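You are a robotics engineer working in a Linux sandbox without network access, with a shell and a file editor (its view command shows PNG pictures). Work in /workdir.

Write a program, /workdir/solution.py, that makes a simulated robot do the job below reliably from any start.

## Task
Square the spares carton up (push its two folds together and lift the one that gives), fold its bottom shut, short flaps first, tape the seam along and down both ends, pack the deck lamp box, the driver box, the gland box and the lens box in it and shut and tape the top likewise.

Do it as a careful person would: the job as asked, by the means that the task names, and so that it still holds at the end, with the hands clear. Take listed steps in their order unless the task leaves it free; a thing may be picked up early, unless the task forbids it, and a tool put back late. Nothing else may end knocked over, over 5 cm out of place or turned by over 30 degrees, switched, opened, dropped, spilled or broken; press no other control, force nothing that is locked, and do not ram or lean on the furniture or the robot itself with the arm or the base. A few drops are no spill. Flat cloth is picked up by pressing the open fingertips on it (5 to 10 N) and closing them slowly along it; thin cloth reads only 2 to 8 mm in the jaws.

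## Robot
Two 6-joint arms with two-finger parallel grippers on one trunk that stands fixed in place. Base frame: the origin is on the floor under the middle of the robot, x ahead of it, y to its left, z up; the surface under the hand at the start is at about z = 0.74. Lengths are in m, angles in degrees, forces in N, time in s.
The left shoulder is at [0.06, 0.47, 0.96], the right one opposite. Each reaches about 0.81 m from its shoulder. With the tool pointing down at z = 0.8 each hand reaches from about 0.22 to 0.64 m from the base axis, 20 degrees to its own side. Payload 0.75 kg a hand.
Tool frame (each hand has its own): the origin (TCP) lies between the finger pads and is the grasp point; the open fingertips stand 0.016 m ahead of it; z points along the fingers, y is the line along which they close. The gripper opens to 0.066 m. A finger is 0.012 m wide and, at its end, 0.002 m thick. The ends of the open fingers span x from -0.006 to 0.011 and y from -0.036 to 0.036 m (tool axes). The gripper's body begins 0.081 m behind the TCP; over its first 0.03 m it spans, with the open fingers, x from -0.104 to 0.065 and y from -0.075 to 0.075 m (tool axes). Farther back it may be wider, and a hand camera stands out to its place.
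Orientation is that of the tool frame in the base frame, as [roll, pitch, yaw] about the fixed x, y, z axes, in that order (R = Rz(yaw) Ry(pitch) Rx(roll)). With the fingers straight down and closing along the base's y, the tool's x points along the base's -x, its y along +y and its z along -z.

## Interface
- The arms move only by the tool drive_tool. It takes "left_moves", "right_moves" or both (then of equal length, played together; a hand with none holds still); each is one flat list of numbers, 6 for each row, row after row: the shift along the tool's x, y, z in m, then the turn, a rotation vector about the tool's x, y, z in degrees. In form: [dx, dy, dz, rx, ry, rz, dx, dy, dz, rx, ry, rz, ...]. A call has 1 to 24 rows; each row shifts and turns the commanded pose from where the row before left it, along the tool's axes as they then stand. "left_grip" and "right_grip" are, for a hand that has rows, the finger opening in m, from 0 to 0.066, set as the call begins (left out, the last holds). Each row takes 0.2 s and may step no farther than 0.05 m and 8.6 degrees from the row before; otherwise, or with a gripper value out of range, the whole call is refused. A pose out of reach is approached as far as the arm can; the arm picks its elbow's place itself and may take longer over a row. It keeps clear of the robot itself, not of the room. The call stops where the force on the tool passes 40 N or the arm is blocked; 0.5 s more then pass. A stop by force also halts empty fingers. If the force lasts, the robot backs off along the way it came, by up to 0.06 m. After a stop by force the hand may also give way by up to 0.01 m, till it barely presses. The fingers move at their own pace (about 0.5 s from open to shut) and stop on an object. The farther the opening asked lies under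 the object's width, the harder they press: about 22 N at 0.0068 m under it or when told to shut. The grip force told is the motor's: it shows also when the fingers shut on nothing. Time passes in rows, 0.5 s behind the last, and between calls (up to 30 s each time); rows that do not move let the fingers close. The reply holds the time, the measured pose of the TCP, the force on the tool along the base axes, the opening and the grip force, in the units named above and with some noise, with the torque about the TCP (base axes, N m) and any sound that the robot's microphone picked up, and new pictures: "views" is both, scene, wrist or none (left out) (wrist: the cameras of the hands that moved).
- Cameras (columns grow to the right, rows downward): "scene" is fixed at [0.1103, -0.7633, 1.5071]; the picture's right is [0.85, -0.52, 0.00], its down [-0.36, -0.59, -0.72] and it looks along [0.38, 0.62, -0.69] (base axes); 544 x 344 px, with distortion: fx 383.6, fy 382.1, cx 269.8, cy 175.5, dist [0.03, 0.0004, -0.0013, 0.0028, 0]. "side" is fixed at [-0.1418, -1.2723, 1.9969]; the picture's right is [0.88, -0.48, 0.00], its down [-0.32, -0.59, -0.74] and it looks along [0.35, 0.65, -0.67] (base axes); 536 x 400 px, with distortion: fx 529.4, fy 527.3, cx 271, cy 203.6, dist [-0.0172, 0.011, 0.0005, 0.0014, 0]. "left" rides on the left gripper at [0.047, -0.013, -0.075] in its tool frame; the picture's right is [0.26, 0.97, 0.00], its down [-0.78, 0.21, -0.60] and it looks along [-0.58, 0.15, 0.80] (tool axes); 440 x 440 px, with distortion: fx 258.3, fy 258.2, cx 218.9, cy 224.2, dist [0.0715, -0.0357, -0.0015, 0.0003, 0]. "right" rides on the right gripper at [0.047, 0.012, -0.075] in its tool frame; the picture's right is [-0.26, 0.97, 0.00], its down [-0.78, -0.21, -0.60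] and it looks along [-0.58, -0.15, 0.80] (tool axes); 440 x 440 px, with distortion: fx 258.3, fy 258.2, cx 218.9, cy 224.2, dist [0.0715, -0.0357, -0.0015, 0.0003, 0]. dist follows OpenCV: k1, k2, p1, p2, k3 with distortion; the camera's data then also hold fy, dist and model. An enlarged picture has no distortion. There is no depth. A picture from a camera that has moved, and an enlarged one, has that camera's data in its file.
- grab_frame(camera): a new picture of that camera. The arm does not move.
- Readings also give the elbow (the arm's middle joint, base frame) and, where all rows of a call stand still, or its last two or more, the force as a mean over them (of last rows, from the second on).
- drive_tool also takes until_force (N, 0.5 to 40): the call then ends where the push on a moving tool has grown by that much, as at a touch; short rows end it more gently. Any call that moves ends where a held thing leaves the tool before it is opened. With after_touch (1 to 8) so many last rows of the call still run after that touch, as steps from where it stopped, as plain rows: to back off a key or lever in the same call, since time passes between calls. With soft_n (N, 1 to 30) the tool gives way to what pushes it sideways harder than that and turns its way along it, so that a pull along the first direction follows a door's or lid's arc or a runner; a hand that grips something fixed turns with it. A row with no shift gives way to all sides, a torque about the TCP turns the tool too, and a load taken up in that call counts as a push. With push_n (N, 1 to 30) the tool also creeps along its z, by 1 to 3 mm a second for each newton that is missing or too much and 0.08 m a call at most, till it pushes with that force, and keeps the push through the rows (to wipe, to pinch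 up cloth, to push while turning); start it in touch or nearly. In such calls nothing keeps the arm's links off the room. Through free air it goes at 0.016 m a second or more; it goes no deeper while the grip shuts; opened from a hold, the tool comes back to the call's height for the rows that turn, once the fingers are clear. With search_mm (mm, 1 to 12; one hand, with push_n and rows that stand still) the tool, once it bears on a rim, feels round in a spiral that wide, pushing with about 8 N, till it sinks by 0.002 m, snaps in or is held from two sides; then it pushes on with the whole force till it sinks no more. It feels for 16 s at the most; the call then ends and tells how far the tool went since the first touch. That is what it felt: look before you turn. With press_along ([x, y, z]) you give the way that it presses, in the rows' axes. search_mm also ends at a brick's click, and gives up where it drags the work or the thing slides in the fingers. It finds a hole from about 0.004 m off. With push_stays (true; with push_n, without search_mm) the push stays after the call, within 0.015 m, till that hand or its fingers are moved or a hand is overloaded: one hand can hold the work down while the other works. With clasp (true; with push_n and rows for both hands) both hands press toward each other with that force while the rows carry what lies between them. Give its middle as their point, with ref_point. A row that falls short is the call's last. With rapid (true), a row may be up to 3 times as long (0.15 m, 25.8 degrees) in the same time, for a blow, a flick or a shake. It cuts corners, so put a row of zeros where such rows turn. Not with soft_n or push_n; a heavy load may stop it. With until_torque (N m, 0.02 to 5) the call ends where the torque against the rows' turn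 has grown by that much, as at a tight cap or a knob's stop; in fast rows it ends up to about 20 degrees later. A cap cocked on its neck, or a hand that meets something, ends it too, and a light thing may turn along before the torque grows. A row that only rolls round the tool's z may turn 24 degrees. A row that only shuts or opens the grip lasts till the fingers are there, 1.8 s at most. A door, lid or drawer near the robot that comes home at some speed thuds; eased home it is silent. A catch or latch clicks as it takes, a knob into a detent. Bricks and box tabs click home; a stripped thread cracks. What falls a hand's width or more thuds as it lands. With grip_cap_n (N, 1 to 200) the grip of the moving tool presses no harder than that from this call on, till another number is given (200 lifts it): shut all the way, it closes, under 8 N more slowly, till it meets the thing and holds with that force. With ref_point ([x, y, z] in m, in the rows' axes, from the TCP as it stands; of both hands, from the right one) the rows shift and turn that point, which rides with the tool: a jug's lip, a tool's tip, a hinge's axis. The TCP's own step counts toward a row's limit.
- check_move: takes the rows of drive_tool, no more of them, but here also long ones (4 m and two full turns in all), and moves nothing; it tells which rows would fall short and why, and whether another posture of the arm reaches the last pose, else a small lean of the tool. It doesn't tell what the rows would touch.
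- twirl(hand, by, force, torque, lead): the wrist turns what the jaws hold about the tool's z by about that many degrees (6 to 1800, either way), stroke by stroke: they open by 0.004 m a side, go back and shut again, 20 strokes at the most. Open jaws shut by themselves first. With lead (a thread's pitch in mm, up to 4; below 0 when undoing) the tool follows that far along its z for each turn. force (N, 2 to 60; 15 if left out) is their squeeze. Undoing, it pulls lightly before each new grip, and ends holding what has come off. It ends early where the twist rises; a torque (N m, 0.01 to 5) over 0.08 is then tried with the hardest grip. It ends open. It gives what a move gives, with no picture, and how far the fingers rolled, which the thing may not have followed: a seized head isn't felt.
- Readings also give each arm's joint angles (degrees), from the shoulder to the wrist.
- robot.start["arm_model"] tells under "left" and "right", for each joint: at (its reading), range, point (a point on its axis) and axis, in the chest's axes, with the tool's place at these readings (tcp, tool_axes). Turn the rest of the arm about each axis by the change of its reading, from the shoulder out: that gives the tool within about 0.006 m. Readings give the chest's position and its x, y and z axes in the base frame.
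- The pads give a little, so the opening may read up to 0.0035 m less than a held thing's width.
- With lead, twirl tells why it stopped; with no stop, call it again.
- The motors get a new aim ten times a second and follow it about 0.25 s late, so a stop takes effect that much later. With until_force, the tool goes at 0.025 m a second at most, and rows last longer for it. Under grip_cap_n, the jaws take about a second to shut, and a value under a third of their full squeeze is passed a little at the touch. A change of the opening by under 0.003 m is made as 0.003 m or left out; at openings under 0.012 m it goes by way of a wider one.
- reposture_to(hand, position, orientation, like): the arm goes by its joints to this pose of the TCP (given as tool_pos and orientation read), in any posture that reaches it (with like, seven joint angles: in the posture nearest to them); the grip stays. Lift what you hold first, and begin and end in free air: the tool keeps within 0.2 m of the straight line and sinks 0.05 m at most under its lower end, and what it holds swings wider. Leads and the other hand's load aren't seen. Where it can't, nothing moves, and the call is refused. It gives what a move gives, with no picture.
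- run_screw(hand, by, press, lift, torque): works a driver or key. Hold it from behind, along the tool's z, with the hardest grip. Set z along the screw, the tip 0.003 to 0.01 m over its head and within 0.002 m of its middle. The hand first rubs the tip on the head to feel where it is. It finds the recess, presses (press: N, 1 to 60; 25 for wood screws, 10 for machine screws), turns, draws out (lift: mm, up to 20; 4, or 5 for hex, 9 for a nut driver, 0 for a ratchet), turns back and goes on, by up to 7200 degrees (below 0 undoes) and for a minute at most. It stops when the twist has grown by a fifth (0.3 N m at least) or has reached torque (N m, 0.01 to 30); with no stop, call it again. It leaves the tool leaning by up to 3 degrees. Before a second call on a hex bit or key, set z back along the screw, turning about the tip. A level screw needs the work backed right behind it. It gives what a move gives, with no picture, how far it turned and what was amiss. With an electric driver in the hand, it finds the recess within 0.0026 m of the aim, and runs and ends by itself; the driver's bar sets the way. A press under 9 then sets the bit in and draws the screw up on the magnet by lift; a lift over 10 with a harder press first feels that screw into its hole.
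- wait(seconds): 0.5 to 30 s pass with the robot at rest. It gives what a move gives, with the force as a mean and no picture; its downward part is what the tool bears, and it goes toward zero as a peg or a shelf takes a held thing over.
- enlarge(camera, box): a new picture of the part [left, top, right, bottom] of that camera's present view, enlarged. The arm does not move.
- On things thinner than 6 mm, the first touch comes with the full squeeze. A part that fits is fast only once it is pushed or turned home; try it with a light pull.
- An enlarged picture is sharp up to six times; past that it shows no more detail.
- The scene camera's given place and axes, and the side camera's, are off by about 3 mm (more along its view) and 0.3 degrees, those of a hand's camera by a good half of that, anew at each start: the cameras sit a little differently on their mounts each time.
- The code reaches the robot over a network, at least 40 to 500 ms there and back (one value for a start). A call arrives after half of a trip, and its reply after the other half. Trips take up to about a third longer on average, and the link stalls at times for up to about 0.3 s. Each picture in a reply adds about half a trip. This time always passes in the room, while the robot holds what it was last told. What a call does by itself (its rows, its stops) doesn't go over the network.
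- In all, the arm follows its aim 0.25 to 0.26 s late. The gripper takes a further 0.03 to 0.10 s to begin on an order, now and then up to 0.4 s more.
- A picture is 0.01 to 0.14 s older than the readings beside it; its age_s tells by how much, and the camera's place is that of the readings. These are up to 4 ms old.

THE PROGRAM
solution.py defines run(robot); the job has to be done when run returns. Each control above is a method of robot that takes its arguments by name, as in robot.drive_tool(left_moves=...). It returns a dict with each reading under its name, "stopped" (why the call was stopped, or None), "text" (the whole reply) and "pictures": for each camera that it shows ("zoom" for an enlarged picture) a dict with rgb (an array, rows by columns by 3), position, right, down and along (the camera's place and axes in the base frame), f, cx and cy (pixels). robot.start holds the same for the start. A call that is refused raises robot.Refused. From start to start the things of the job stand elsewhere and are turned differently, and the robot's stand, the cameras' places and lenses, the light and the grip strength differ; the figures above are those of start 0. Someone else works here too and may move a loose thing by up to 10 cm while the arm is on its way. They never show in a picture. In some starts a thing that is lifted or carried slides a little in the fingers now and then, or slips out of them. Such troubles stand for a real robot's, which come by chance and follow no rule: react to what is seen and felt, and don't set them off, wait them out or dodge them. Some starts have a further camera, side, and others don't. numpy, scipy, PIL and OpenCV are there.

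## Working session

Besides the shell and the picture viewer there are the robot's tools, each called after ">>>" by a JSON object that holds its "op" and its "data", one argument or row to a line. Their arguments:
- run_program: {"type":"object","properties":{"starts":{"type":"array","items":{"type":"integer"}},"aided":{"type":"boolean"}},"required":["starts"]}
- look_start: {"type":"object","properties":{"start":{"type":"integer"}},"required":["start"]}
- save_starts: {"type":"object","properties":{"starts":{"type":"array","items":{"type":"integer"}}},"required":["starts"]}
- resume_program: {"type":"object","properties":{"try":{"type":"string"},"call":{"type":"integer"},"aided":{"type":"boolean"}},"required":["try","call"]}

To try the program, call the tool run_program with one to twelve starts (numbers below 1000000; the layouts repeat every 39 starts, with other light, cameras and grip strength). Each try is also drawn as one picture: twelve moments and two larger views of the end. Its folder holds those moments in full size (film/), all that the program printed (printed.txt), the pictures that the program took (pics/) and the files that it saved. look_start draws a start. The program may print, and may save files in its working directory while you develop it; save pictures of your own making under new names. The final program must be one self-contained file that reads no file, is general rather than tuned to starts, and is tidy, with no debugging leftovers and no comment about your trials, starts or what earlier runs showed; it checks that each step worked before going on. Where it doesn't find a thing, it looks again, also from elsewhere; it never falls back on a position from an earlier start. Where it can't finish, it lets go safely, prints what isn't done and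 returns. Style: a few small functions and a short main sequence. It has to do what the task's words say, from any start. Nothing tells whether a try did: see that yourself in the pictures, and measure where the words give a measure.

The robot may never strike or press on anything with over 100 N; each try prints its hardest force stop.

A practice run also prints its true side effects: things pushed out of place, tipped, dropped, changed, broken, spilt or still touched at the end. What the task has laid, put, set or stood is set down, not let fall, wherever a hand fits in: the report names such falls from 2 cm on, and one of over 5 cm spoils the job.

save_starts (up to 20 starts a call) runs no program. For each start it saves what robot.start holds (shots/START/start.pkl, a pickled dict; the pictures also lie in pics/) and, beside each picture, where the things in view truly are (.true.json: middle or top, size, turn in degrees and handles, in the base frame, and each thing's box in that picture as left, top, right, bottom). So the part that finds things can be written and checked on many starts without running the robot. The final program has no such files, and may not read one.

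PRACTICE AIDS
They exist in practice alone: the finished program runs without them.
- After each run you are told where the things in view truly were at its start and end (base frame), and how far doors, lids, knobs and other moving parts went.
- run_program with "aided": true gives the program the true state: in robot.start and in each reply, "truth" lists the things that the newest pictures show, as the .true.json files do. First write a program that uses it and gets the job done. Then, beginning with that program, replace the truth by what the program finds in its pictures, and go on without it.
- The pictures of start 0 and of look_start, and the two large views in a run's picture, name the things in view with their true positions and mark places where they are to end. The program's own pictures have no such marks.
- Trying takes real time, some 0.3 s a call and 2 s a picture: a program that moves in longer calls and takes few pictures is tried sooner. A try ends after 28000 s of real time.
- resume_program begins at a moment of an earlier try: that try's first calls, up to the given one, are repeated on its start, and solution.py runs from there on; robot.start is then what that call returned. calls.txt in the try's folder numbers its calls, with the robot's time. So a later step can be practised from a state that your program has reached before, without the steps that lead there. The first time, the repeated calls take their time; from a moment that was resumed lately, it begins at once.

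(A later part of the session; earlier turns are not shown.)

```bash
cd /workdir/dev; ls -la; cat mk.sh; wc -l *.py; ls /workdir | head -120
```

```text
total 240
drwxr-xr-x 2 agent agent  4096 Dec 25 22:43 .
drwxr-xr-x 8 agent agent  4096 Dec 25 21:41 ..
-rw-r--r-- 1 agent agent  4581 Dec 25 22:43 aid.py
-rw-r--r-- 1 agent agent  6000 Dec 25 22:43 aid_072.py
-rw-r--r-- 1 agent agent  8075 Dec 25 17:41 base.py
-rw-r--r-- 1 agent agent  1419 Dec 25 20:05 body.py
-rw-r--r-- 1 agent agent  5213 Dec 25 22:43 chk.py
-rw-r--r-- 1 agent agent 14464 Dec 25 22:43 core.py
-rw-r--r-- 1 agent agent  5131 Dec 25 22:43 dbg.py
-rw-r--r-- 1 agent agent  8631 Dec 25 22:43 find.py
-rw-r--r-- 1 agent agent  1381 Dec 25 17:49 fit.py
-rw-r--r-- 1 agent agent   597 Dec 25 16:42 grid.py
-rw-r--r-- 1 agent agent  4500 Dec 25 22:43 job.py
-rw-r--r-- 1 agent agent  3093 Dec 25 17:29 kin.py
-rw-r--r-- 1 agent agent   991 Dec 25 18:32 lab.py
-rw-r--r-- 1 agent agent  1615 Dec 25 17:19 lay.py
-rwxr-xr-x 1 agent agent   196 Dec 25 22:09 lg.sh
-rw-r--r-- 1 agent agent   510 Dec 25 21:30 looks.py
-rwxr-xr-x 1 agent agent   196 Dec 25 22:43 mk.sh
-rw-r--r-- 1 agent agent 25526 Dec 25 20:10 old_steps.py
-rwxr-xr-x 1 agent agent   195 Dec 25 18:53 sh.sh
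-rw-r--r-- 1 agent agent  8749 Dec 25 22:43 sight.py
-rw-r--r-- 1 agent agent 18455 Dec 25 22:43 steps.py
-rw-r--r-- 1 agent agent 16472 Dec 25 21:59 steps_070.py
-rw-r--r-- 1 agent agent 18838 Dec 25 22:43 steps_072.py
-rw-r--r-- 1 agent agent  6729 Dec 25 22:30 survey.py
-rw-r--r-- 1 agent agent  2669 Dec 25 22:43 things.py
-rw-r--r-- 1 agent agent  1230 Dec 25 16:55 vis.py
#!/bin/bash
cd /workdir; (cat dev/core.py dev/sight.py dev/survey.py dev/things.py dev/find.py dev/steps.py dev/job.py dev/dbg.py dev/aid.py; cat) > solution.py; python3 -m py_compile solution.py
    85 aid.py
    99 aid_072.py
   138 base.py
    22 body.py
    96 chk.py
   365 core.py
    88 dbg.py
   177 find.py
    25 fit.py
    12 grid.py
   124 job.py
    67 kin.py
    15 lab.py
    30 lay.py
     6 looks.py
   442 old_steps.py
   165 sight.py
   394 steps.py
   343 steps_070.py
   397 steps_072.py
   130 survey.py
    50 things.py
    22 vis.py
  3292 total
__pycache__
dev
pics
runs
shots
solution.py
start0
```

```bash
cd /workdir/dev; cat core.py sight.py survey.py
```

```text
import copy
import itertools
from contextlib import suppress
from functools import partial

import cv2
import numpy as np
from scipy import ndimage
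from scipy.optimize import least_squares
from scipy.spatial.transform import Rotation

HANDS = ("left", "right")
TABLE = 0.74
OPEN = 0.066
TIP = 0.016


class Failed(Exception):
    """A step could not be done."""


class Stopped(Failed):
    """A move ended early."""


# ---------------------------------------------------------------- geometry

def vec(*values):
    return np.array(values, float)


X, Y, Z = np.eye(3)


def sin(angle):
    return np.sin(np.radians(angle))


def cos(angle):
    return np.cos(np.radians(angle))


def wrap(angle, period=360):
    return (angle + period / 2) % period - period / 2


def norm(v):
    return float(np.linalg.norm(v))


def unit(v):
    return v / norm(v)


def heading(angle):
    return vec(cos(angle), sin(angle), 0)


def azimuth(v):
    return float(np.degrees(np.arctan2(v[1], v[0])))


def spin(rotvec):
    """Rotation matrix of a rotation vector in degrees."""
    return cv2.Rodrigues(np.radians(np.asarray(rotvec, float)))[0]


def turn_of(matrix):
    return np.degrees(Rotation.from_matrix(matrix).as_rotvec())


def aim(az, el, roll=0):
    """Tool axes for fingers that point along azimuth az, el below the horizon."""
    return spin(Z * az) @ spin(Y * (90 + el)) @ spin(Z * roll)


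def tips(point, axes):
    """Tool pose that has the middle of the fingertips at the point."""
    return point - TIP * axes[:, 2], axes


def moved(pose, shift):
    return pose[0] + shift, pose[1]


def up(pose, height):
    return moved(pose, Z * height)


def steps_between(a, b, step, turn):
    return int(max(norm(b[0] - a[0]) / step, norm(turn_of(a[1].T @ b[1])) / turn)) + 1


def blend(a, b, count):
    turn = turn_of(a[1].T @ b[1])
    return [(a[0] + (b[0] - a[0]) * i / count, a[1] @ spin(turn * i / count))
            for i in range(1, count + 1)]


# -------------------------------------------------------------- kinematics

SHOULDER = {"left": vec(0.06, 0.47, 0.96), "right": vec(0.06, -0.47, 0.96)}
MIRROR = {"left": -1, "right": 1}
UPPER_ARM, FOREARM, HAND = vec(0.05955, 0, 0.3), 0.3, 0.1997
JOINT_LOW = vec(-175, -104, 2, -175, -105, -175)
JOINT_HIGH = vec(175, 70, 178, 175, 126, 175)
REACH = 0.598
SAG = vec(0, 0.205, 0.12, 0.9, 0.4, 0.9)
PLAY = vec(0.17, 0.24, 0.14, 0.18, 0.27, 0.18)
PLAY_PER_LOAD = vec(0, 0.125, 0.07, 0, 0, 0)


def chain(hand, q):
    """Elbow, wrist and tool positions and the axes of forearm, wrist and tool."""
    side = MIRROR[hand]
    upper = spin(Z * side * q[0]) @ spin(Y * q[1])
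    fore = upper @ spin(Y * q[2])
    rolled = fore @ spin(Z * side * q[3])
    tool = rolled @ spin(Y * q[4]) @ spin(Z * side * q[5])
    elbow = SHOULDER[hand] + upper @ UPPER_ARM
    wrist = elbow + fore[:, 2] * FOREARM
    return elbow, wrist, wrist + tool[:, 2] * HAND, fore, rolled, tool


def forward(hand, q):
    parts = chain(hand, q)
    return parts[2], parts[5]


def stretch(hand, pose):
    return norm(pose[0] - pose[1][:, 2] * HAND - SHOULDER[hand])


def postures(hand, pose):
    """The two sets of joint angles that reach a pose, or none."""
    side, upper, span = MIRROR[hand], norm(UPPER_ARM), stretch(hand, pose)
    if not 0.15 < span < REACH:
        return []
    d = pose[0] - pose[1][:, 2] * HAND - SHOULDER[hand]
    crank = np.arctan2(UPPER_ARM[0], UPPER_ARM[2])
    lift = np.arccos((upper ** 2 + span ** 2 - FOREARM ** 2) / (2 * upper * span))
    bend = np.arccos((span ** 2 - upper ** 2 - FOREARM ** 2) / (2 * upper * FOREARM))
    q1, q2, q3 = np.degrees([np.arctan2(d[1], d[0]),
                             np.arctan2(np.hypot(d[0], d[1]), d[2]) - lift - crank, bend + crank])
    m = (spin(Z * q1) @ spin(Y * (q2 + q3))).T @ pose[1]
    q4, q5, q6 = np.degrees([np.arctan2(m[1, 2], m[0, 2]), np.arccos(np.clip(m[2, 2], -1, 1)),
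                             np.arctan2(m[2, 1], -m[2, 0])])
    return [vec(side * q1, q2, q3, side * q4, q5, side * q6),
            vec(side * q1, q2, q3, side * wrap(q4 + 180), -q5, side * wrap(q6 + 180))]


def nearest_posture(hand, pose, last):
    options = [last + wrap(q - last) for q in postures(hand, pose)]
    return min(options, key=lambda q: np.abs(q - last).sum()) if options else None


def leeway(hand, poses, q):
    """Degrees that the joints keep from their ends, and from a flip, along the poses."""
    least = min((q - JOINT_LOW).min(), (JOINT_HIGH - q).min())
    for a, b in zip(poses, poses[1:]):
        for pose in blend(a, b, steps_between(a, b, 0.02, 4)):
            last, q = q, nearest_posture(hand, pose, q)
            if q is None:
                return -360
            least = min(least, (q - JOINT_LOW).min(), (JOINT_HIGH - q).min(), 30 - np.abs(q - last).max())
    return least


def best_posture(hand, poses):
    """Leeway and joint angles at the first pose from which the others follow best."""
    options = [(leeway(hand, poses, q), q) for q in postures(hand, poses[0])]
    return max(options, default=(-360, None), key=lambda o: min(o[0], 15) - 0.01 * np.abs(o[1][[3, 5]]).sum())


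def gravity(hand, q, load):
    """Torque of the arm's weight and its load (kg, place in the tool) about each joint."""
    elbow, wrist, point, fore, rolled, tool = chain(hand, q)
    side, root = MIRROR[hand], SHOULDER[hand]
    masses = [((root + elbow) / 2, 0.8, 2), ((elbow + wrist) / 2, 0.6, 3),
              (wrist + 0.075 * tool[:, 2], 0.9, 6), (point + tool @ load[1], load[0], 6)]
    axes = [(root, Z), (root, fore[:, 1]), (elbow, fore[:, 1]), (wrist, side * fore[:, 2]),
            (wrist, rolled[:, 1]), (wrist, side * tool[:, 2])]
    return vec(*[sum(9.81 * mass * (axis[1] * (at - on)[0] - axis[0] * (at - on)[1])
                     for at, mass, joints in masses if j < joints) for j, (on, axis) in enumerate(axes)])


# ------------------------------------------------------------------ motion

NO_LOAD = (0.0, vec(0, 0, 0))


class Arm:
    """Where an arm is meant to be, and the command that gets it there despite sag and friction."""

    def __init__(self, hand, reading):
        self.hand, self.load, self.errors = hand, NO_LOAD, np.zeros(12)
        self.reset(reading)

    def reset(self, reading):
        """Start anew from the readings; the command is only a guess until the next move by the joints."""
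        self.q, self.way, self.sure = joints_in(reading, self.hand) + self.errors[:6], np.zeros(6), False
        self.sent = self.command(self.truly(reading), self.q)

    def truly(self, reading):
        return corrected(self.hand, joints_in(reading, self.hand), self.errors, pose_in(reading, self.hand))

    def command(self, pose, q=None):
        q = nearest_posture(self.hand, pose, self.q) if q is None else q
        if q is None:
            raise Failed(f"a place is out of the {self.hand} arm's reach")
        self.way = np.clip(self.way + (q - self.q) / 0.06, -1, 1)
        self.goal, self.q = pose, q
        torque = gravity(self.hand, q, self.load)
        lead = self.way * (PLAY + PLAY_PER_LOAD * np.abs(torque)) - SAG * torque
        return moved(forward(self.hand, q + lead - self.errors[:6]), -self.errors[6:9])

    def row_to(self, pose):
        point, axes = self.sent
        self.sent = pose
        return [float(v) for v in (*(axes.T @ (pose[0] - point)), *turn_of(axes.T @ pose[1]))]


def pose_in(reading, hand):
    return (vec(*reading[hand + "_tool_pos"]),
            Rotation.from_euler("xyz", reading[hand + "_orientation"], degrees=True).as_matrix())


def joints_in(reading, hand):
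    return np.delete(reading[hand + "_joint angles"], 2)


def corrected(hand, q, errors, pose):
    """Where something on the hand truly is, given the errors of the joints' zeros and of the arm's place."""
    read, true = forward(hand, q), forward(hand, q + errors[:6])
    turn = true[1] @ read[1].T
    return true[0] + errors[6:9] + turn @ (pose[0] - read[0]), turn @ pose[1]


class Rig:
    """Both arms, moved through poses in the base frame."""

    def __init__(self, robot):
        self.robot, self.reading, self.heard = robot, robot.start, ""
        self.arms = {hand: Arm(hand, robot.start) for hand in HANDS}

    def call(self, name, **arguments):
        self.reading = getattr(self.robot, name)(**arguments)
        self.heard += "".join(line for line in self.reading["text"].splitlines() if "heard" in line)
        return self.reading

    def goal(self, hand):
        return self.arms[hand].goal

    def at(self, hand):
        return self.arms[hand].truly(self.reading)

    def force(self, hand):
        return vec(*self.reading[hand + "_ft_force"])

    def width(self, hand):
        return self.reading[hand + "_width"]

    def check(self, *hands):
        """Fail if the last call didn't run to its end; the hands then start anew from where they are."""
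        if self.reading["stopped"] or "out of reach" in self.reading["text"]:
            for hand in hands:
                self.arms[hand].reset(self.reading)
            raise Stopped(f"a move was cut short ({self.reading['stopped'] or 'out of reach'})")

    def rows_to(self, commands):
        count = max(steps_between(self.arms[hand].sent, pose, 0.049, 8.5) for hand, pose in commands.items())
        legs = {hand: blend(self.arms[hand].sent, pose, count) for hand, pose in commands.items()}
        return [{hand: self.arms[hand].row_to(leg[i]) for hand, leg in legs.items()} for i in range(count)]

    def play(self, rows, **extra):
        for i in range(0, len(rows), 24):
            self.call("drive_tool", **{hand + "_moves": [v for row in rows[i:i + 24] for v in row[hand]]
                                       for hand in rows[0]}, **extra)
            self.check(*rows[0])

    def move(self, step=0.04, turn=7.5, rest=0, grips=None, squeeze=None, **paths):
        """Take the named hands through their poses together."""
        paths, rows = {hand: path if isinstance(path, list) else [path] for hand, path in paths.items()}, []
        for hand, path in paths.items():
            if leeway(hand, [self.goal(hand)] + path, self.arms[hand].q) == -360:
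                raise Failed(f"a place is out of the {hand} arm's reach")
        for i in range(max(map(len, paths.values()))):
            ends = {hand: path[min(i, len(path) - 1)] for hand, path in paths.items()}
            count = max(steps_between(self.goal(hand), end, step, turn) for hand, end in ends.items())
            for poses in zip(*[blend(self.goal(hand), end, count) for hand, end in ends.items()]):
                rows += self.rows_to({hand: self.arms[hand].command(pose) for hand, pose in zip(ends, poses)})
        self.play(rows + [{hand: [0.0] * 6 for hand in paths}] * rest, **({"grip_cap_n": squeeze} if squeeze else {}),
                  **{hand + "_grip": width for hand, width in (grips or {}).items()})

    def shift(self, step=0.04, **shifts):
        self.move(step=step, **{hand: moved(self.goal(hand), by) for hand, by in shifts.items()})

    def grip(self, squeeze=200, **widths):
        self.move(rest=2 if squeeze == 200 else 6, grips=widths, squeeze=squeeze, **{hand: self.goal(hand) for hand in widths})

    def settle(self, tolerance=0.002, **poses):
        """Take out what the readings still show between the hands and these poses."""
        for _ in range(2):
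            errors = {hand: pose[0] - self.at(hand)[0] for hand, pose in poses.items()}
            errors = {hand: np.clip(e, -0.015, 0.015) for hand, e in errors.items() if norm(e) > tolerance}
            if errors:
                self.shift(**errors)

    def follow(self, limit=0.035, **paths):
        """Take the hands through their poses against a resistance, leading them by as much as they lag."""
        leads = {hand: np.zeros(3) for hand in paths}
        for poses in zip(*paths.values()):
            poses = dict(zip(paths, poses))
            for _ in range(3):
                self.move(step=0.012, turn=4, **{hand: moved(poses[hand], leads[hand]) for hand in paths})
                lags = {hand: poses[hand][0] - self.at(hand)[0] for hand in paths}
                for hand, lag in lags.items():
                    leads[hand] = (leads[hand] + lag) * min(1, limit / (norm(leads[hand] + lag) + 1e-9))
                if max(map(norm, lags.values())) < 0.006:
                    break
            else:
                if max(map(norm, lags.values())) > 0.012:
                    return False
        return True

    def swing(self, hand, q):
        """Go by the joints to these angles; in halves where the way is too curved."""
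        ahead = copy.copy(self.arms[hand])
        ahead.sent = ahead.command(forward(hand, q), q)
        angles = Rotation.from_matrix(ahead.sent[1]).as_euler("xyz", degrees=True)
        try:
            self.call("reposture_to", hand=hand, position=ahead.sent[0].tolist(),
                      orientation=angles.tolist(), like=np.insert(q, 2, 0).tolist())
        except self.robot.Refused:
            if np.abs(q - self.arms[hand].q).max() < 20:
                raise Failed(f"the {hand} arm can't get to a place") from None
            self.swing(hand, (q + self.arms[hand].q) / 2)
            return self.swing(hand, q)
        ahead.sure, self.arms[hand] = True, ahead
        self.check(hand)

    def reposture(self, hand, *poses):
        """Go by the joints to the first pose, in the posture that suits the others."""
        q = best_posture(hand, poses)[1]
        if q is None:
            raise Failed(f"a place is out of the {hand} arm's reach")
        self.swing(hand, q)

    def travel(self, **paths):
        """Take the hands through free air to their first poses, ready to follow the others."""
        straight = {hand: path[0] for hand, path in paths.items() if self.arms[hand].sure
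                    and leeway(hand, [self.goal(hand), *path], self.arms[hand].q) > min(8, best_posture(hand, path)[0] - 1)}
        for hand in paths:
            if hand not in straight:
                self.reposture(hand, *paths[hand])
        if straight:
            self.move(**straight)

    def look(self, camera):
        """A new picture, with its camera where it truly is."""
        view = View(self.robot.grab_frame(camera=camera)["pictures"][camera])
        if camera in HANDS:
            view.mount(camera, joints_in(self.reading, camera))
            view.correct(self.arms[camera].errors)
        return view


# ------------------------------------------------------------------- sight

SPANS = (40, 28, 18, 12, 8, 5, 4)


class View:
    """A picture, its camera, and how far off that camera may be from where it is said to be."""

    def __init__(self, picture):
        self.eye = vec(*picture["position"])
        self.axes = np.column_stack([picture[key] for key in ("right", "down", "along")])
        self.lens = np.array([[picture["f"], 0, picture["cx"]],
                              [0, picture.get("fy", picture["f"]), picture["cy"]], [0, 0, 1]])
        self.dist = vec(*picture.get("dist", [0] * 5))
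        self.hand, self.doubt, self.off = None, np.repeat((0.4, 0.003), 3), np.zeros(6)
        self.rgb = cv2.GaussianBlur(picture["rgb"].astype(np.float32), (0, 0), 0.8) + 2
        red, green, blue = np.log(self.rgb).transpose(2, 0, 1)
        self.tint, self.hue = red - blue, red - 2 * green + blue

    def mount(self, hand, q):
        self.hand, self.q, self.read = hand, q, (self.eye, self.axes)

    def correct(self, errors):
        eye, self.axes = corrected(self.hand, self.q, errors, self.read)
        self.eye, self.off = eye + self.axes @ errors[9:], np.zeros(6)

    def camera(self, off=None):
        off = self.off if off is None else off
        return self.eye + off[3:], spin(off[:3]) @ self.axes

    def pixels(self, points):
        eye, axes = self.camera()
        local = (points - eye) @ axes
        x, y = np.moveaxis(local[..., :2] / np.maximum(local[..., 2:], 1e-3), -1, 0)
        k1, k2, p1, p2, _ = self.dist
        r2 = np.minimum(x * x + y * y, 1.8)
        gain = 1 + k1 * r2 + k2 * r2 * r2
        return (self.lens[0, 2] + self.lens[0, 0] * (x * gain + 2 * p1 * x * y + p2 * (r2 + 2 * x * x)),
                self.lens[1, 2] + self.lens[1, 1] * (y * gain + 2 * p2 * x * y + p1 * (r2 + 2 * y * y)))

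    def sample(self, image, points):
        """The image's values where the points appear; NaN outside it."""
        columns, rows = self.pixels(points)
        return ndimage.map_coordinates(image, [rows, columns], order=1, cval=np.nan)

    def hide(self, panels):
        """Black out what these panels cover."""
        cover = np.zeros(self.tint.shape, np.uint8)
        cv2.fillConvexPoly(cover, cv2.convexHull(np.column_stack(self.pixels(panels.reshape(-1, 3))).astype(np.int32)), 1)
        self.rgb[cover > 0], self.tint[cover > 0], self.hue[cover > 0] = 2, 0, 0

    def card(self):
        """1 on card or tape, 0 on other things, NaN on the dark robot."""
        bright = self.rgb[..., 0] > 90
        counts, levels = np.histogram(self.tint[bright], 60, (0.2, 0.8))
        counts = ndimage.gaussian_filter1d(counts.astype(float), 2)
        level = levels[24 + np.argmax(np.sqrt(counts[24:]) * (1 + np.sqrt(counts[:36])) ** 0.3)]
        share = np.clip((self.tint - level) / 0.2 + 1.1, 0, 1) * (np.abs(self.hue + 0.1) < 0.3)
        return self.unless_robot(share)

    def unless_robot(self, image):
        light, grey = self.rgb.max(2), np.hypot(self.tint, self.hue)
        robot = (light < 45) & (grey < 0.6) | (light < 85) & (grey < 0.25)
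        return np.where(ndimage.binary_dilation(ndimage.binary_opening(robot, iterations=3), iterations=2), np.nan, image)

    def colour(self, tint, hue, least):
        """1 where the picture has more than the least share of this colour."""
        share = (self.tint * tint + self.hue * hue - 1.5 * np.abs(self.tint * hue - self.hue * tint)) / (tint ** 2 + hue ** 2)
        return np.clip((share - least) / 0.15, 0, 1) * (self.rgb.max(2) > 35)

    def thing(self, near):
        """1 on what is unlike both card and the table around the place."""
        ring = vec(*near[:2], TABLE) + [radius * heading(az) for radius in (0.07, 0.1, 0.13) for az in range(0, 360, 10)]
        layers = (self.tint, self.hue, np.log(self.rgb.max(2)))
        table = np.array([self.sample(layer, ring) for layer in layers]).T
        table = table[(np.abs(table[:, :2] - (0.3, -0.1)) < 0.17).all(1)]
        if len(table) < 6:
            return np.zeros_like(self.tint)
        tint, hue, light = (layer - level for layer, level in zip(layers, np.median(table, 0)))
        unlike = np.max([tint / 0.5, -tint / 0.16, np.abs(hue) / 0.22, light / 0.35], 0)
        return self.unless_robot(np.clip(2 * unlike - 1.5, 0, 1))


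def panel(corner, one, other):
    return np.array([corner, corner + one, corner + one + other, corner + other])


def block(middle, axes, size):
    """The six faces of a cuboid."""
    e = (axes * size).T
    return np.array([panel(middle - e.sum(0) / 2 + far * e[i], e[i - 1], e[i - 2])
                     for i in range(3) for far in (0, 1)])


def drum(middle, axes, radius, length):
    """A cylinder about the third axis."""
    return np.concatenate([block(middle, axes @ spin(Z * angle), (2 * radius, 0.398 * radius, length))
                           for angle in np.arange(0, 180, 22.5)])


def hits(panels, eye, rays):
    """For each ray the multiple of it at which it first meets a panel; infinite if it meets none."""
    one, other = panels[:, 1] - panels[:, 0], panels[:, 3] - panels[:, 0]
    inverse = np.linalg.inv(np.stack([one, other, np.cross(one, other)], -1))
    start, along = np.einsum("fij,fj->fi", inverse, eye - panels[:, 0]), np.einsum("fij,nj->nfi", inverse, rays)
    far = -start[:, 2] / np.where(along[..., 2] == 0, 1e-12, along[..., 2])
    at = start[:, :2] + far[..., None] * along[..., :2]
    return np.where((far > 0) & (np.abs(at - 0.5) <= 0.5).all(-1), far, np.inf).min(1)


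def edge_points(panels, count=14):
    edges = np.roll(panels, -1, 1) - panels
    points = panels[:, :, None] + edges[:, :, None] * ((np.arange(count) + 0.5) / count)[:, None]
    return points.reshape(-1, 3), np.repeat(edges.reshape(-1, 3), count, 0)


def match_outline(view, image, panels, span):
    """Where the thing's outline lies in the image, searched within span pixels of the model's."""
    eye, axes = view.camera()
    points, edges = edge_points(panels)
    rays, across = points - eye, np.cross(points - eye, edges)
    length = np.linalg.norm(across, axis=1) / np.linalg.norm(rays, axis=1)
    across /= (length * view.lens[0, 0] + 1e-12)[:, None]
    ahead, behind = (np.isfinite(hits(panels, eye, rays + k * across)) for k in (1, -1))
    index = np.flatnonzero(ahead != behind)
    across = across[index] * np.where(behind[index], 1, -1)[:, None]
    steps = np.arange(-span - 4, span + 5)
    values = view.sample(image, points[index, None] + across[:, None] * steps[:, None])
    windows = np.lib.stride_tricks.sliding_window_view(values, 9, axis=1)
    contrast = np.nan_to_num(windows @ vec(1, 1, 1, 1, 0, -1, -1, -1, -1) / 4)
    best = np.argmax(contrast - 0.3 * np.abs(steps[4:-4]) / span, 1)
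    rows = np.arange(len(index))
    found, in_sight = contrast[rows, best] > 0.55, np.isfinite(windows[:, span]).all(1)
    offset = np.nan_to_num(steps[4 + best] + windows[rows, best, 2:7].sum(1) - 2.5)
    normals = np.cross(rays[index] + across * offset[:, None], edges[index])
    normals /= np.linalg.norm(normals, axis=1, keepdims=True)
    weight = length[index] / np.linalg.norm(rays[index], axis=1)
    good = found & in_sight & (np.abs(offset) < 2.2)
    return index[found], normals[found] @ axes, np.sqrt(weight[found]), weight[good].sum(), weight[in_sight].sum()


def fit(views, images, model, guess, spread, spans=SPANS):
    """Model values, refined with the cameras, whose outline fits the images; and the share of it that does."""
    count, doubts = len(guess), np.concatenate([spread] + [view.doubt for view in views])
    x = np.concatenate([np.zeros(count)] + [view.off / view.doubt for view in views])
    for span in spans:
        panels = model(guess + x[:count] * spread)
        matches = [match_outline(view, image, panels, span) for view, image in zip(views, images)]

        def misfit(x):
            points, parts = edge_points(model(guess + x[:count] * spread))[0], [x]
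            for view, off, (index, normals, weight, _, _) in zip(views, (x * doubts)[count:].reshape(-1, 6), matches):
                eye, axes = view.camera(off)
                local = (points[index] - eye) @ axes
                error = view.lens[0, 0] * (local * normals).sum(1) / np.linalg.norm(local, axis=1)
                parts.append(0.8 * weight * error / (1 + (4 * error / span) ** 2) ** 0.25)
            return np.concatenate(parts)

        x = least_squares(misfit, x, method="lm", max_nfev=5 * (len(x) + 1), diff_step=None).x
        for view, off in zip(views, (x * doubts)[count:].reshape(-1, 6)):
            view.off = off
    good, in_sight = np.sum([match[3:] for match in matches], 0)
    return guess + x[:count] * spread, good / (in_sight + 0.2)


# ------------------------------------------------------------------ survey

LONG, SHORT, TALL, FLAP = 0.22, 0.15, 0.102, 0.076
ERROR_SIZES = vec(0.9, 0.6, 0.6, 2.7, 2.7, 2.7, 0.005, 0.005, 0.003, 0.0018, 0.0018, 0.0018)
HOME = {"left": (vec(0.33, 0.28, 1.0), aim(-40, 80)), "right": (vec(0.33, -0.36, 1.0), aim(20, 80))}


def flat_model(place):
    """The flat carton; its place is that of the middle of its lower long wall."""
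    middle, f, u = vec(*place[:2], TABLE), heading(place[2]), heading(place[2] + 90)
    return np.array([panel(middle - half * f + start * u + low * Z, 2 * half * f, length * u + rise * Z)
                     for half, start, low, length, rise in (
                         (0.127, -0.108, 0.002, 0.216, 0), (0.123, -0.036, 0.0105, 0.142, -0.005),
                         (0.127, -0.258, 0.011, 0.216, 0.002), (0.123, -0.256, 0.006, 0.142, -0.005),
                         (0.05, -0.261, 0.007, 0.372, -0.003))])


def flat_middle(place):
    return vec(*place[:2], TABLE) - 0.075 * heading(place[2] + 90)


def plan(views, images, height, cell, low=(0.05, -0.9), high=(0.8, 0.45)):
    """The images as seen from above on a level, and the places of the cells."""
    places = np.stack(np.meshgrid(*[np.arange(a, b, cell) for a, b in zip(low, high)], TABLE + height), -1)[:, :, 0]
    values = np.array([view.sample(image, places) for view, image in zip(views, images)])
    known = np.isfinite(values).sum(0)
    return np.where(known, np.nansum(values, 0) / np.maximum(known, 1), np.nan), places


def find_patch(seen, places, size, yaws):
    """Middle and turn of the rectangle that best fits what is seen from above."""
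    cell = places[0, 1, 0] - places[0, 0, 0]
    half = int(0.8 * max(size) / cell)
    x, y = np.meshgrid(*[np.arange(-half, half + 1) * cell] * 2)
    best = (-np.inf,)
    for yaw in yaws:
        beyond = np.maximum(np.abs(x * cos(yaw) + y * sin(yaw)) - size[0] / 2,
                            np.abs(y * cos(yaw) - x * sin(yaw)) - size[1] / 2)
        kernel = (beyond < 0) * 2.0 - (beyond < 0.2 * min(size))
        score = cv2.filter2D(np.nan_to_num(seen - 0.5), -1, kernel / (beyond < 0).sum())
        best = max(best, (score.max(), *places.reshape(-1, 3)[score.argmax()][:2], yaw))
    return vec(*best[1:])


def spot_flat(views):
    rough = find_patch(*plan(views, [view.card() for view in views], 0.01, 0.01), (0.25, 0.37), range(-48, 60, 6))
    return rough + 0.075 * heading(rough[2] + 90)


def viewing_pose(hand, target, az, el, roll, distance):
    """Tool pose from which the hand's camera sees the target, above the fingers, from that direction."""
    sight = vec(-0.7, -0.15 * MIRROR[hand], 0.7)
    axes = aim(az, el, roll) @ spin(unit(np.cross(sight, Z)) * np.degrees(np.arccos(unit(sight)[2])))
    return target - axes @ (unit(sight) * distance + vec(0.047, 0.012 * MIRROR[hand], -0.075)), axes


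def viewpoints(hand, target, count):
    """Poses in free air that see the target with the wrist in the most different postures."""
    options = []
    for turn, el, roll, distance in itertools.product((-50, -25, 0, 25, 50), (42, 58, 75), range(-135, 225, 45),
                                                      (0.36, 0.44, 0.52)):
        pose = viewing_pose(hand, target, azimuth(target - SHOULDER[hand]) + turn, el, roll, distance)
        wrist = pose[0] - HAND * pose[1][:, 2]
        room, q = best_posture(hand, [pose])
        if room > 10 and abs(q[4]) > 20 and min(pose[0][2] + 0.06, wrist[2]) > 0.99 and 0.22 < pose[0][0] < 0.47 > wrist[0]:
            options.append((np.r_[q, distance * 500, el], pose))
    chosen = [min(options, key=lambda o: o[0][6] - o[0][7])]
    while len(chosen) < count:
        chosen.append(max(options, key=lambda o: min(norm((o[0] - c[0])[3:6] * (1, 1.5, 0.7)) for c in chosen)
                          - 0.6 * o[0][6] + o[0][7]))
    return [pose for _, pose in sorted(chosen, key=lambda o: o[0][5])]


def arm_errors(views, place):
    """Errors of both arms, and the flat carton's place, that make the views fitted to it agree."""
    middle, sizes = flat_middle(place), np.concatenate([ERROR_SIZES, ERROR_SIZES, (0.05, 0.05, 10)])
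    seen = [view.camera() for view in views]

    def misfit(x):
        values, parts = x * sizes, [x]
        for view, (eye, axes) in zip(views, seen):
            view.correct(values[:12] if view.hand == "left" else values[12:24])
            turn = view.axes @ axes.T
            error = np.concatenate([turn_of(turn @ spin(-Z * values[26])) / 0.6,
                                    (view.eye + turn @ (middle - eye) - flat_middle(place + values[24:])) / 0.0015])
            parts.append(error / (1 + error @ error / 12) ** 0.25)
        return np.concatenate(parts)

    x = least_squares(misfit, np.zeros(27)).x
    agreeing = np.linalg.norm(misfit(x)[27:].reshape(-1, 6), axis=1) < 5
    return (x * sizes)[:12], (x * sizes)[12:24], place + (x * sizes)[24:], agreeing


def loose_fit(view, place):
    """Fit a view of an uncalibrated hand to the flat carton."""
    view.doubt, image, tries = np.repeat((4, 0.02), 3), view.card(), []
    for guess in (place, spot_flat([view])):
        eye, axes = view.camera(np.zeros(6))
        turn = spin(Z * (place[2] - guess[2]))
        shift = flat_middle(place) + turn @ (eye - flat_middle(guess)) - eye
        view.off = np.concatenate([turn_of(turn), shift])
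        tries.append((fit([view], [image], flat_model, place, np.full(3, 1e-6))[1] - 0.01 * len(tries), view.off))
    quality, view.off = max(tries, key=lambda t: t[0])
    view.doubt = np.repeat((0.5, 0.002), 3)
    return quality


def calibrate(rig):
    """Find the flat carton and, from pictures of it, how far the arms truly are from their readings."""
    for hand in HANDS:
        rig.reposture(hand, HOME[hand])
    for _ in range(3):
        rig.reposture("right", viewing_pose("right", vec(0.38, -0.28, TABLE), 20, 66, 0, 0.47))
        views = [rig.look("right"), rig.look("scene")]
        place, views = spot_flat(views), []
        for hand in ("right", "left"):
            for pose in viewpoints(hand, flat_middle(place), 6):
                rig.reposture(hand, pose)
                views.append(rig.look(hand))
            rig.reposture(hand, HOME[hand])
        good = [view for view in views if loose_fit(view, place) > 0.85]
        *errors, place, agreeing = arm_errors(good, place)
        if all(sum(view.hand == hand for view in itertools.compress(good, agreeing)) >= 4 for hand in HANDS):
            for hand, values in zip(HANDS, errors):
                rig.arms[hand].errors = values
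                rig.arms[hand].reset(rig.reading)
            return place
    raise Failed("the flat carton wasn't found")
```

```bash
cd /workdir/dev; cat things.py find.py job.py
```

```text
# ------------------------------------------------------------------ things

LYING, BOTTOM_UP, ON_SIDE, UPRIGHT = range(4)
MIDDLE_HEIGHT = (0.077, 0.127, 0.077, 0.053)
BOXES = {"lens box": vec(0.088, 0.044, 0.026), "deck lamp box": vec(0.052, 0.052, 0.042),
         "gland box": vec(0.066, 0.05, 0.032), "driver box": vec(0.075, 0.046, 0.03)}
GUN_HEIGHT, ROLLER, GUN_GRASP = TABLE + 0.029, vec(0.1415, -0.05, 0), tips(vec(-0.042, -0.018, -0.023), aim(0, 95, 180))
END = {"left": 1, "right": -1}
SQUARING_PLACE, WORK_PLACE, PACKING_PLACE = (0.33, -0.03, 90), (0.315, -0.125, 112), (0.335, 0.035, 100)


class Carton:
    """Where the carton is, and how many quarter turns it has made about its long side."""

    def __init__(self, stance, x, y, az, shear=0.0, *flaps):
        self.stance, self.place, self.az, self.shear, self.flaps = stance, vec(x, y, az), az, shear, flaps or (0, 0, 0, 0)
        self.along, self.across = heading(az), heading(az - 90)
        self.rim = MIDDLE_HEIGHT[stance] + 0.05

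    def at(self, along, across, height):
        return vec(*self.place[:2], TABLE + height) + along * self.along + across * self.across

    def near(self, place, tolerance):
        return norm((self.place - place) / tolerance) < 1

    def folded(self, short, long):
        return Carton(self.stance, *self.place, 0, short, short, long, long)

    def model(self):
        axes = np.column_stack([self.along, self.across, Z * cos(self.shear) + self.along * sin(self.shear)])
        if self.stance in (LYING, ON_SIDE):
            width = 0.254 if self.stance == LYING else 0.179
            return block(self.at(0, width / 2 - 0.127, 0) + 0.0775 * axes[:, 2], axes, (0.229, width, 0.155))
        hinges = [(end * 0.113 * self.along, 0.074 * self.across) for end in (1, -1)]
        hinges += [(end * 0.077 * self.across, 0.112 * self.along) for end in (1, -1)]
        flaps = [panel(self.at(0, 0, self.rim) + out - half, 2 * half, FLAP * (Z * cos(angle) - unit(out) * sin(angle)))
                 for (out, half), angle in zip(hinges, self.flaps)]
        return np.concatenate([block(self.at(0, 0, self.rim / 2 + 0.001), axes, (0.229, 0.155, self.rim + 0.002)), flaps])

    def toward(self, place, share):
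        return Carton(self.stance, *(self.place + share * (vec(*place) - self.place)))


def gun_model(middle, axes):
    roll = drum(middle + axes @ vec(0.034, 0.0095, 0), axes, 0.053, 0.05)
    handle = block(middle + axes @ vec(-0.089, -0.018, 0), axes, (0.129, 0.022, 0.034))
    tape = panel(middle + axes @ vec(0.074, 0.044, -0.024), axes @ vec(0.072, -0.082, 0), axes @ vec(0, 0, 0.048))
    return np.concatenate([roll, handle, [tape]])


# ------------------------------------------------------------------- finding

RED, ORANGE, BLUE, GREEN = (1.15, 1.0, 0.18), (1.5, -0.45, 0.45), (-1.05, 0, 0.25), (-0.5, -1.05, 0.2)
COLOURS = {"lens box": RED, "deck lamp box": BLUE, "gland box": ORANGE, "driver box": GREEN}


def patches(view, image, height, size, low, high):
    """Middles of the strongest patches of about that size on a level."""
    seen, places = plan([view], [image], height, 0.005, low, high)
    seen = ndimage.gaussian_filter(np.nan_to_num(seen), size / 0.015, mode="constant")
    peaks = (seen == ndimage.maximum_filter(seen, 15)) & (seen > 0.015)
    return places[peaks][np.argsort(-seen[peaks])[:3], :2]


def face_points(face, count):
    one, other = np.meshgrid(*[np.linspace(0.03, 0.97, count)] * 2)
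    return face[0] + one.reshape(-1, 1) * (face[1] - face[0]) + other.reshape(-1, 1) * (face[3] - face[0])


def best_fit(views, images, model, guesses, spread, spans=SPANS, enough=0.88):
    """Values and quality of the best of the fits from several guesses."""
    best = (None, -1)
    for guess in guesses:
        best = max(best, fit([copy.copy(view) for view in views], images, model, guess, spread, spans), key=lambda f: f[1])
        if best[1] > enough:
            break
    return best


def spot_box(name, view, low=(0.15, -0.35), high=(0.8, 0.45)):
    """Place and turn of a box on the table, if the view shows it."""
    size, colours = BOXES[name], {other: view.colour(*colour) for other, colour in COLOURS.items()}

    def model(place):
        return block(vec(*place[:2], TABLE + size[2] / 2), spin(Z * place[2]), size)

    for near in patches(view, colours[name], size[2], 0.06, low, high):
        image, scale = view.thing(near), view.lens[0, 0] / norm(view.eye - vec(*near, TABLE)) / 1000
        seen, places = plan([view], [image], size[2] * 0.7, 0.003, near - 0.07, near + 0.07)
        seen[np.linalg.norm(places[..., :2] - near, axis=2) > 0.066] = 0
        rough = find_patch(seen, places, size[:2] + 0.008, range(0, 180, 15))
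        guesses = [rough + (0, 0, turn) for turn in (0, 90, 45)] + [vec(*near, rough[2])]
        place, quality = best_fit([view], [image], model, guesses, vec(0.02, 0.02, 30),
                                  [int(mm * scale) + 3 for mm in (16, 10, 6, 3, 2)])
        if quality > 0.6:
            top = face_points(model(place)[-1], 16)
            shares = {other: np.nanmean(view.sample(image, top)) for other, image in colours.items()}
            if max(shares, key=shares.get) == name and np.mean(view.sample(view.tint, top) < 0.22) > 0.25:
                return place
    return None


def spot_gun(view, low=(0.18, -0.9), high=(0.72, -0.3)):
    """Place and turn of the tape gun on the table, if the view shows it."""
    def model(place):
        return gun_model(vec(*place[:2], GUN_HEIGHT), spin(Z * place[2]))

    colours = np.maximum(view.colour(*RED), view.colour(*ORANGE))
    for near in patches(view, colours, 0.04, 0.1, low, high):
        image, scale = view.thing(near), view.lens[0, 0] / norm(view.eye - vec(*near, TABLE)) / 1000

        def handle(yaw):
            points = vec(*near, TABLE + 0.04) + np.linspace((-0.18, -0.027, 0), (-0.075, -0.027, 0), 12) @ spin(Z * yaw).T
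            return np.nansum(view.sample(colours + 0.3 * image, points))

        yaw = max(range(-180, 180, 4), key=handle)
        guess = vec(*near, yaw) - spin(Z * yaw) @ vec(0.034, 0.0095, 0)
        place, quality = best_fit([view], [image], model, [guess + (0, 0, turn) for turn in (0, 8, -8)],
                                  vec(0.02, 0.02, 15), [int(mm * scale) + 3 for mm in (25, 14, 8, 4, 2)])
        if quality > 0.55:
            return place
    return None


def open_fingers(rig, *hands):
    if any(rig.width(hand) < OPEN - 0.005 for hand in hands):
        rig.grip(**{hand: OPEN for hand in hands})


def look_at(rig, target, distance, **directions):
    """Views of the target by the named hands, each along its azimuth and elevation."""
    rig.travel(**{hand: [viewing_pose(hand, target, *direction, 0, distance)] for hand, direction in directions.items()})
    open_fingers(rig, *directions)
    return [rig.look(hand) for hand in directions]


def views_from_both_sides(rig, target):
    for az, el, distance in ((58, 50, 0.43), (42, 60, 0.46), (70, 45, 0.46)):
        yield look_at(rig, target, distance, left=(-az, el), right=(az, el))


def find_boxes(rig, names, carton=None):
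    boxes = {}
    for x, y, az, el in ((0.4, 0.1, -45, 68), (0.38, 0.25, -10, 70), (0.48, -0.02, -70, 62), (0.3, 0.05, -20, 70),
                         (0.52, 0.2, -30, 60)):
        view, = look_at(rig, vec(x, y + (0 if carton is None else 0.12), TABLE), 0.45, left=(az, el))
        if carton:
            view.hide(carton.model())
        places = {name: spot_box(name, view) for name in names if name not in boxes}
        boxes.update({name: place for name, place in places.items() if place is not None})
        if len(boxes) == len(names):
            break
    return boxes


def find_gun(rig):
    for x, y, az in ((0.42, -0.6, -10), (0.42, -0.45, 15), (0.4, -0.7, -35), (0.32, -0.55, 0)):
        place = spot_gun(*look_at(rig, vec(x, y, TABLE), 0.44, right=(az, 64)))
        if place is not None:
            return place
    raise Failed("the tape gun wasn't found")


def see_held_gun(rig, carton):
    """The right tool's pose on the gun that it holds, as the left camera shows it."""
    def grasp(values):
        return GUN_GRASP[0] + values[:3], aim(0, 95 + values[3], 180)

    def model(values):
        (point, axes), (at, turn) = rig.at("right"), grasp(values)
        return gun_model(point - axes @ turn.T @ at, axes @ turn.T)

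    for turn, el in ((0, 35), (-12, 45), (8, 28)):
        view, = look_at(rig, rig.at("right")[0] - 0.04 * Z, 0.45, left=(carton.az + 180 + turn, el))
        image = view.unless_robot(np.maximum(view.colour(*RED), view.colour(*ORANGE)))
        values, quality = best_fit([view], [image], model, [vec(-0.004, 0, 0, el) for el in (0, -15, 10, -35)],
                                   vec(0.008, 0.001, 0.004, 15), (24, 14, 8, 5, 4), 0.6)
        if quality > 0.4:
            return grasp(values)
    raise Stopped("the tape gun wasn't seen in the hand")


def see_flat(rig, flat):
    for views in views_from_both_sides(rig, flat.at(-0.075, 0, 0.05)):
        place, quality = best_fit(views, [view.card() for view in views], flat_model,
                                  [flat.place - (0, 0, 90), spot_flat(views)], vec(0.03, 0.03, 10))
        if quality > 0.75:
            return Carton(LYING, *place + (0, 0, 90))
    raise Failed("the flat carton wasn't found")


def see_carton(rig, *expected):
    """The carton as it is, given what it may be like; it keeps the views that showed it."""
    for views in views_from_both_sides(rig, expected[0].at(0, 0, 0.1)):
        images, fits = [view.card() for view in views], []
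        rough = find_patch(*plan(views, images, 0.08, 0.01), (0.25, 0.19), np.arange(-40, 41, 10) + expected[0].az)
        for guess in expected:
            values, quality = best_fit(
                views, images, lambda values: Carton(guess.stance, *values).model(),
                [vec(*place, guess.shear, *guess.flaps) for place in (guess.place, rough)],
                vec(0.03, 0.03, 10, 12 if guess.stance == LYING else 0.01, 6, 6, 12, 12), enough=0.8)
            fits.append((quality, Carton(guess.stance, *values)))
            if quality > 0.82:
                break
        quality, carton = max(fits, key=lambda f: f[0])
        if quality > 0.65:
            carton.views = views
            return carton
    raise Failed("the carton wasn't found")


def is_taped(carton):
    """Whether the long flaps are shut, and tape lies along the seam and down both ends."""
    def share(views, places):
        def looks(view, across):
            points = np.array([carton.at(along, across, carton.rim + height) for along, height in places])
            return np.array([view.sample(layer, points) for layer in (view.tint, np.log(view.rgb[..., 0]))])

        change = [looks(view, 0) - (looks(view, 0.05) + looks(view, -0.05)) / 2 for view in views]
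        return np.mean(np.any([(np.abs(tint) > 0.18) | (light > 0.13) for tint, light in change], 0))

    shares = [share(carton.views, [(along, 0.002) for along in np.linspace(-0.1, 0.1, 21)])]
    shares += [share([view], [(END[view.hand] * 0.115, -depth) for depth in np.linspace(0.008, 0.034, 8)]) for view in carton.views]
    carton.shares = shares
    return min(carton.flaps[2:]) > 80 and min(shares) > 0.8


# ----------------------------------------------------------------- the job

def clear_hands(rig):
    """Draw the hands back and up. The tape gun stays in the hand."""
    for hand in HANDS:
        if hand == "left" or not holds_gun(rig):
            rig.arms[hand].load = NO_LOAD
            with suppress(Failed):
                rig.grip(**{hand: min(rig.width(hand) + 0.012, OPEN)})
    for hand in HANDS:
        point, axes = rig.at(hand)
        if point[2] < 1.1:
            with suppress(Failed):
                rig.move(**{hand: [(point - 0.03 * axes[:, 2], axes), (point - 0.04 * axes[:, 2] + 0.13 * Z, axes)]}, step=0.02)


def tried(rig, step, *arguments):
    """What the step gives; None, and the hands clear, if it broke off."""
    try:
        return step(rig, *arguments)
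    except Stopped as trouble:
        print("Trying again:", trouble)
        clear_hands(rig)
        return None


def park_boxes(rig):
    boxes, checked = {}, False
    for _ in range(16):
        if len(boxes) < len(BOXES):
            boxes, checked = find_boxes(rig, BOXES), True
        waiting = [name for name in boxes if boxes[name][1] < PARKING_Y - 0.035]
        if not waiting and checked:
            return
        if not waiting:
            boxes = {}
            continue
        name = max(waiting, key=lambda name: boxes[name][1] + (box_grasp(name, boxes[name]) is not None))
        boxes[name], checked = tried(rig, park, name, boxes), False
        if boxes[name] is None:
            del boxes[name]
    raise Failed("the boxes couldn't be put aside")


def open_up(rig, flat):
    for _ in range(7):
        flat = see_flat(rig, flat)
        if not flat.near(SQUARING_PLACE, (0.012, 0.025, 6)):
            tried(rig, drag_flat, flat)
            flat = Carton(LYING, *SQUARING_PLACE)
            continue
        tried(rig, square_up, flat)
        carton = see_carton(rig, *[Carton(LYING, *flat.place, shear) for shear in (0, -40, -70, -86)])
        if abs(carton.shear) < 12:
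            return carton
    raise Failed("the carton couldn't be squared up")


def turn_over(rig, carton, *places):
    """Give the carton a quarter turn for each place."""
    first = carton.stance
    for _ in range(len(places) + 3):
        place = places[carton.stance - first]
        tried(rig, tumble, carton, place)
        carton = see_carton(rig, Carton(carton.stance + 1, *place), carton)
        if carton.stance == first + len(places):
            return carton
    raise Failed("the carton couldn't be turned over")


def bring(rig, carton, place):
    for _ in range(4):
        tried(rig, slide, carton, place)
        carton = see_carton(rig, Carton(carton.stance, *place), carton)
        if carton.near(place, (0.012, 0.02, 3)):
            return carton
    raise Failed("the carton couldn't be slid into place")


def fold_shut(rig, carton):
    for _ in range(3):
        tried(rig, fold_short_flaps, carton)
        carton = see_carton(rig, carton.folded(85, 0), carton.folded(40, 0))
        if min(carton.flaps[:2]) > 65 and tried(rig, fold_long_flaps, carton):
            carton = see_carton(rig, carton.folded(85, 45))
            if min(carton.flaps[2:]) > 28:
                return carton
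        carton = see_carton(rig, carton.folded(85, 0), carton.folded(85, 30), carton.folded(30, 0))
    raise Failed("the flaps couldn't be folded shut")


def tape(rig, carton):
    lay = None
    for _ in range(4):
        place = tried(rig, take_gun, find_gun(rig))
        if place is None:
            continue
        lay = rig.gun_place = place if lay is None else lay
        tried(rig, lay_tape, carton)
        if holds_gun(rig):
            tried(rig, return_gun, lay)
        rig.shift(left=Z * 0.1 + carton.along * 0.06)
        carton = see_carton(rig, carton.folded(88, 90), carton.folded(85, 45))
        if is_taped(carton):
            return carton
    raise Failed("the seam couldn't be taped")


def pack_boxes(rig, carton):
    rig.travel(right=[HOME["right"]])
    for name in BOXES:
        for _ in range(5):
            boxes = find_boxes(rig, [name], carton)
            if name not in boxes:
                raise Failed(f"the {name} wasn't found")
            if packing_grasp(name, boxes[name]) is None:
                tried(rig, park, name, boxes)
            elif tried(rig, pack, name, boxes[name], carton):
                break
        else:
            raise Failed(f"the {name} couldn't be packed")
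    return see_carton(rig, carton)
```

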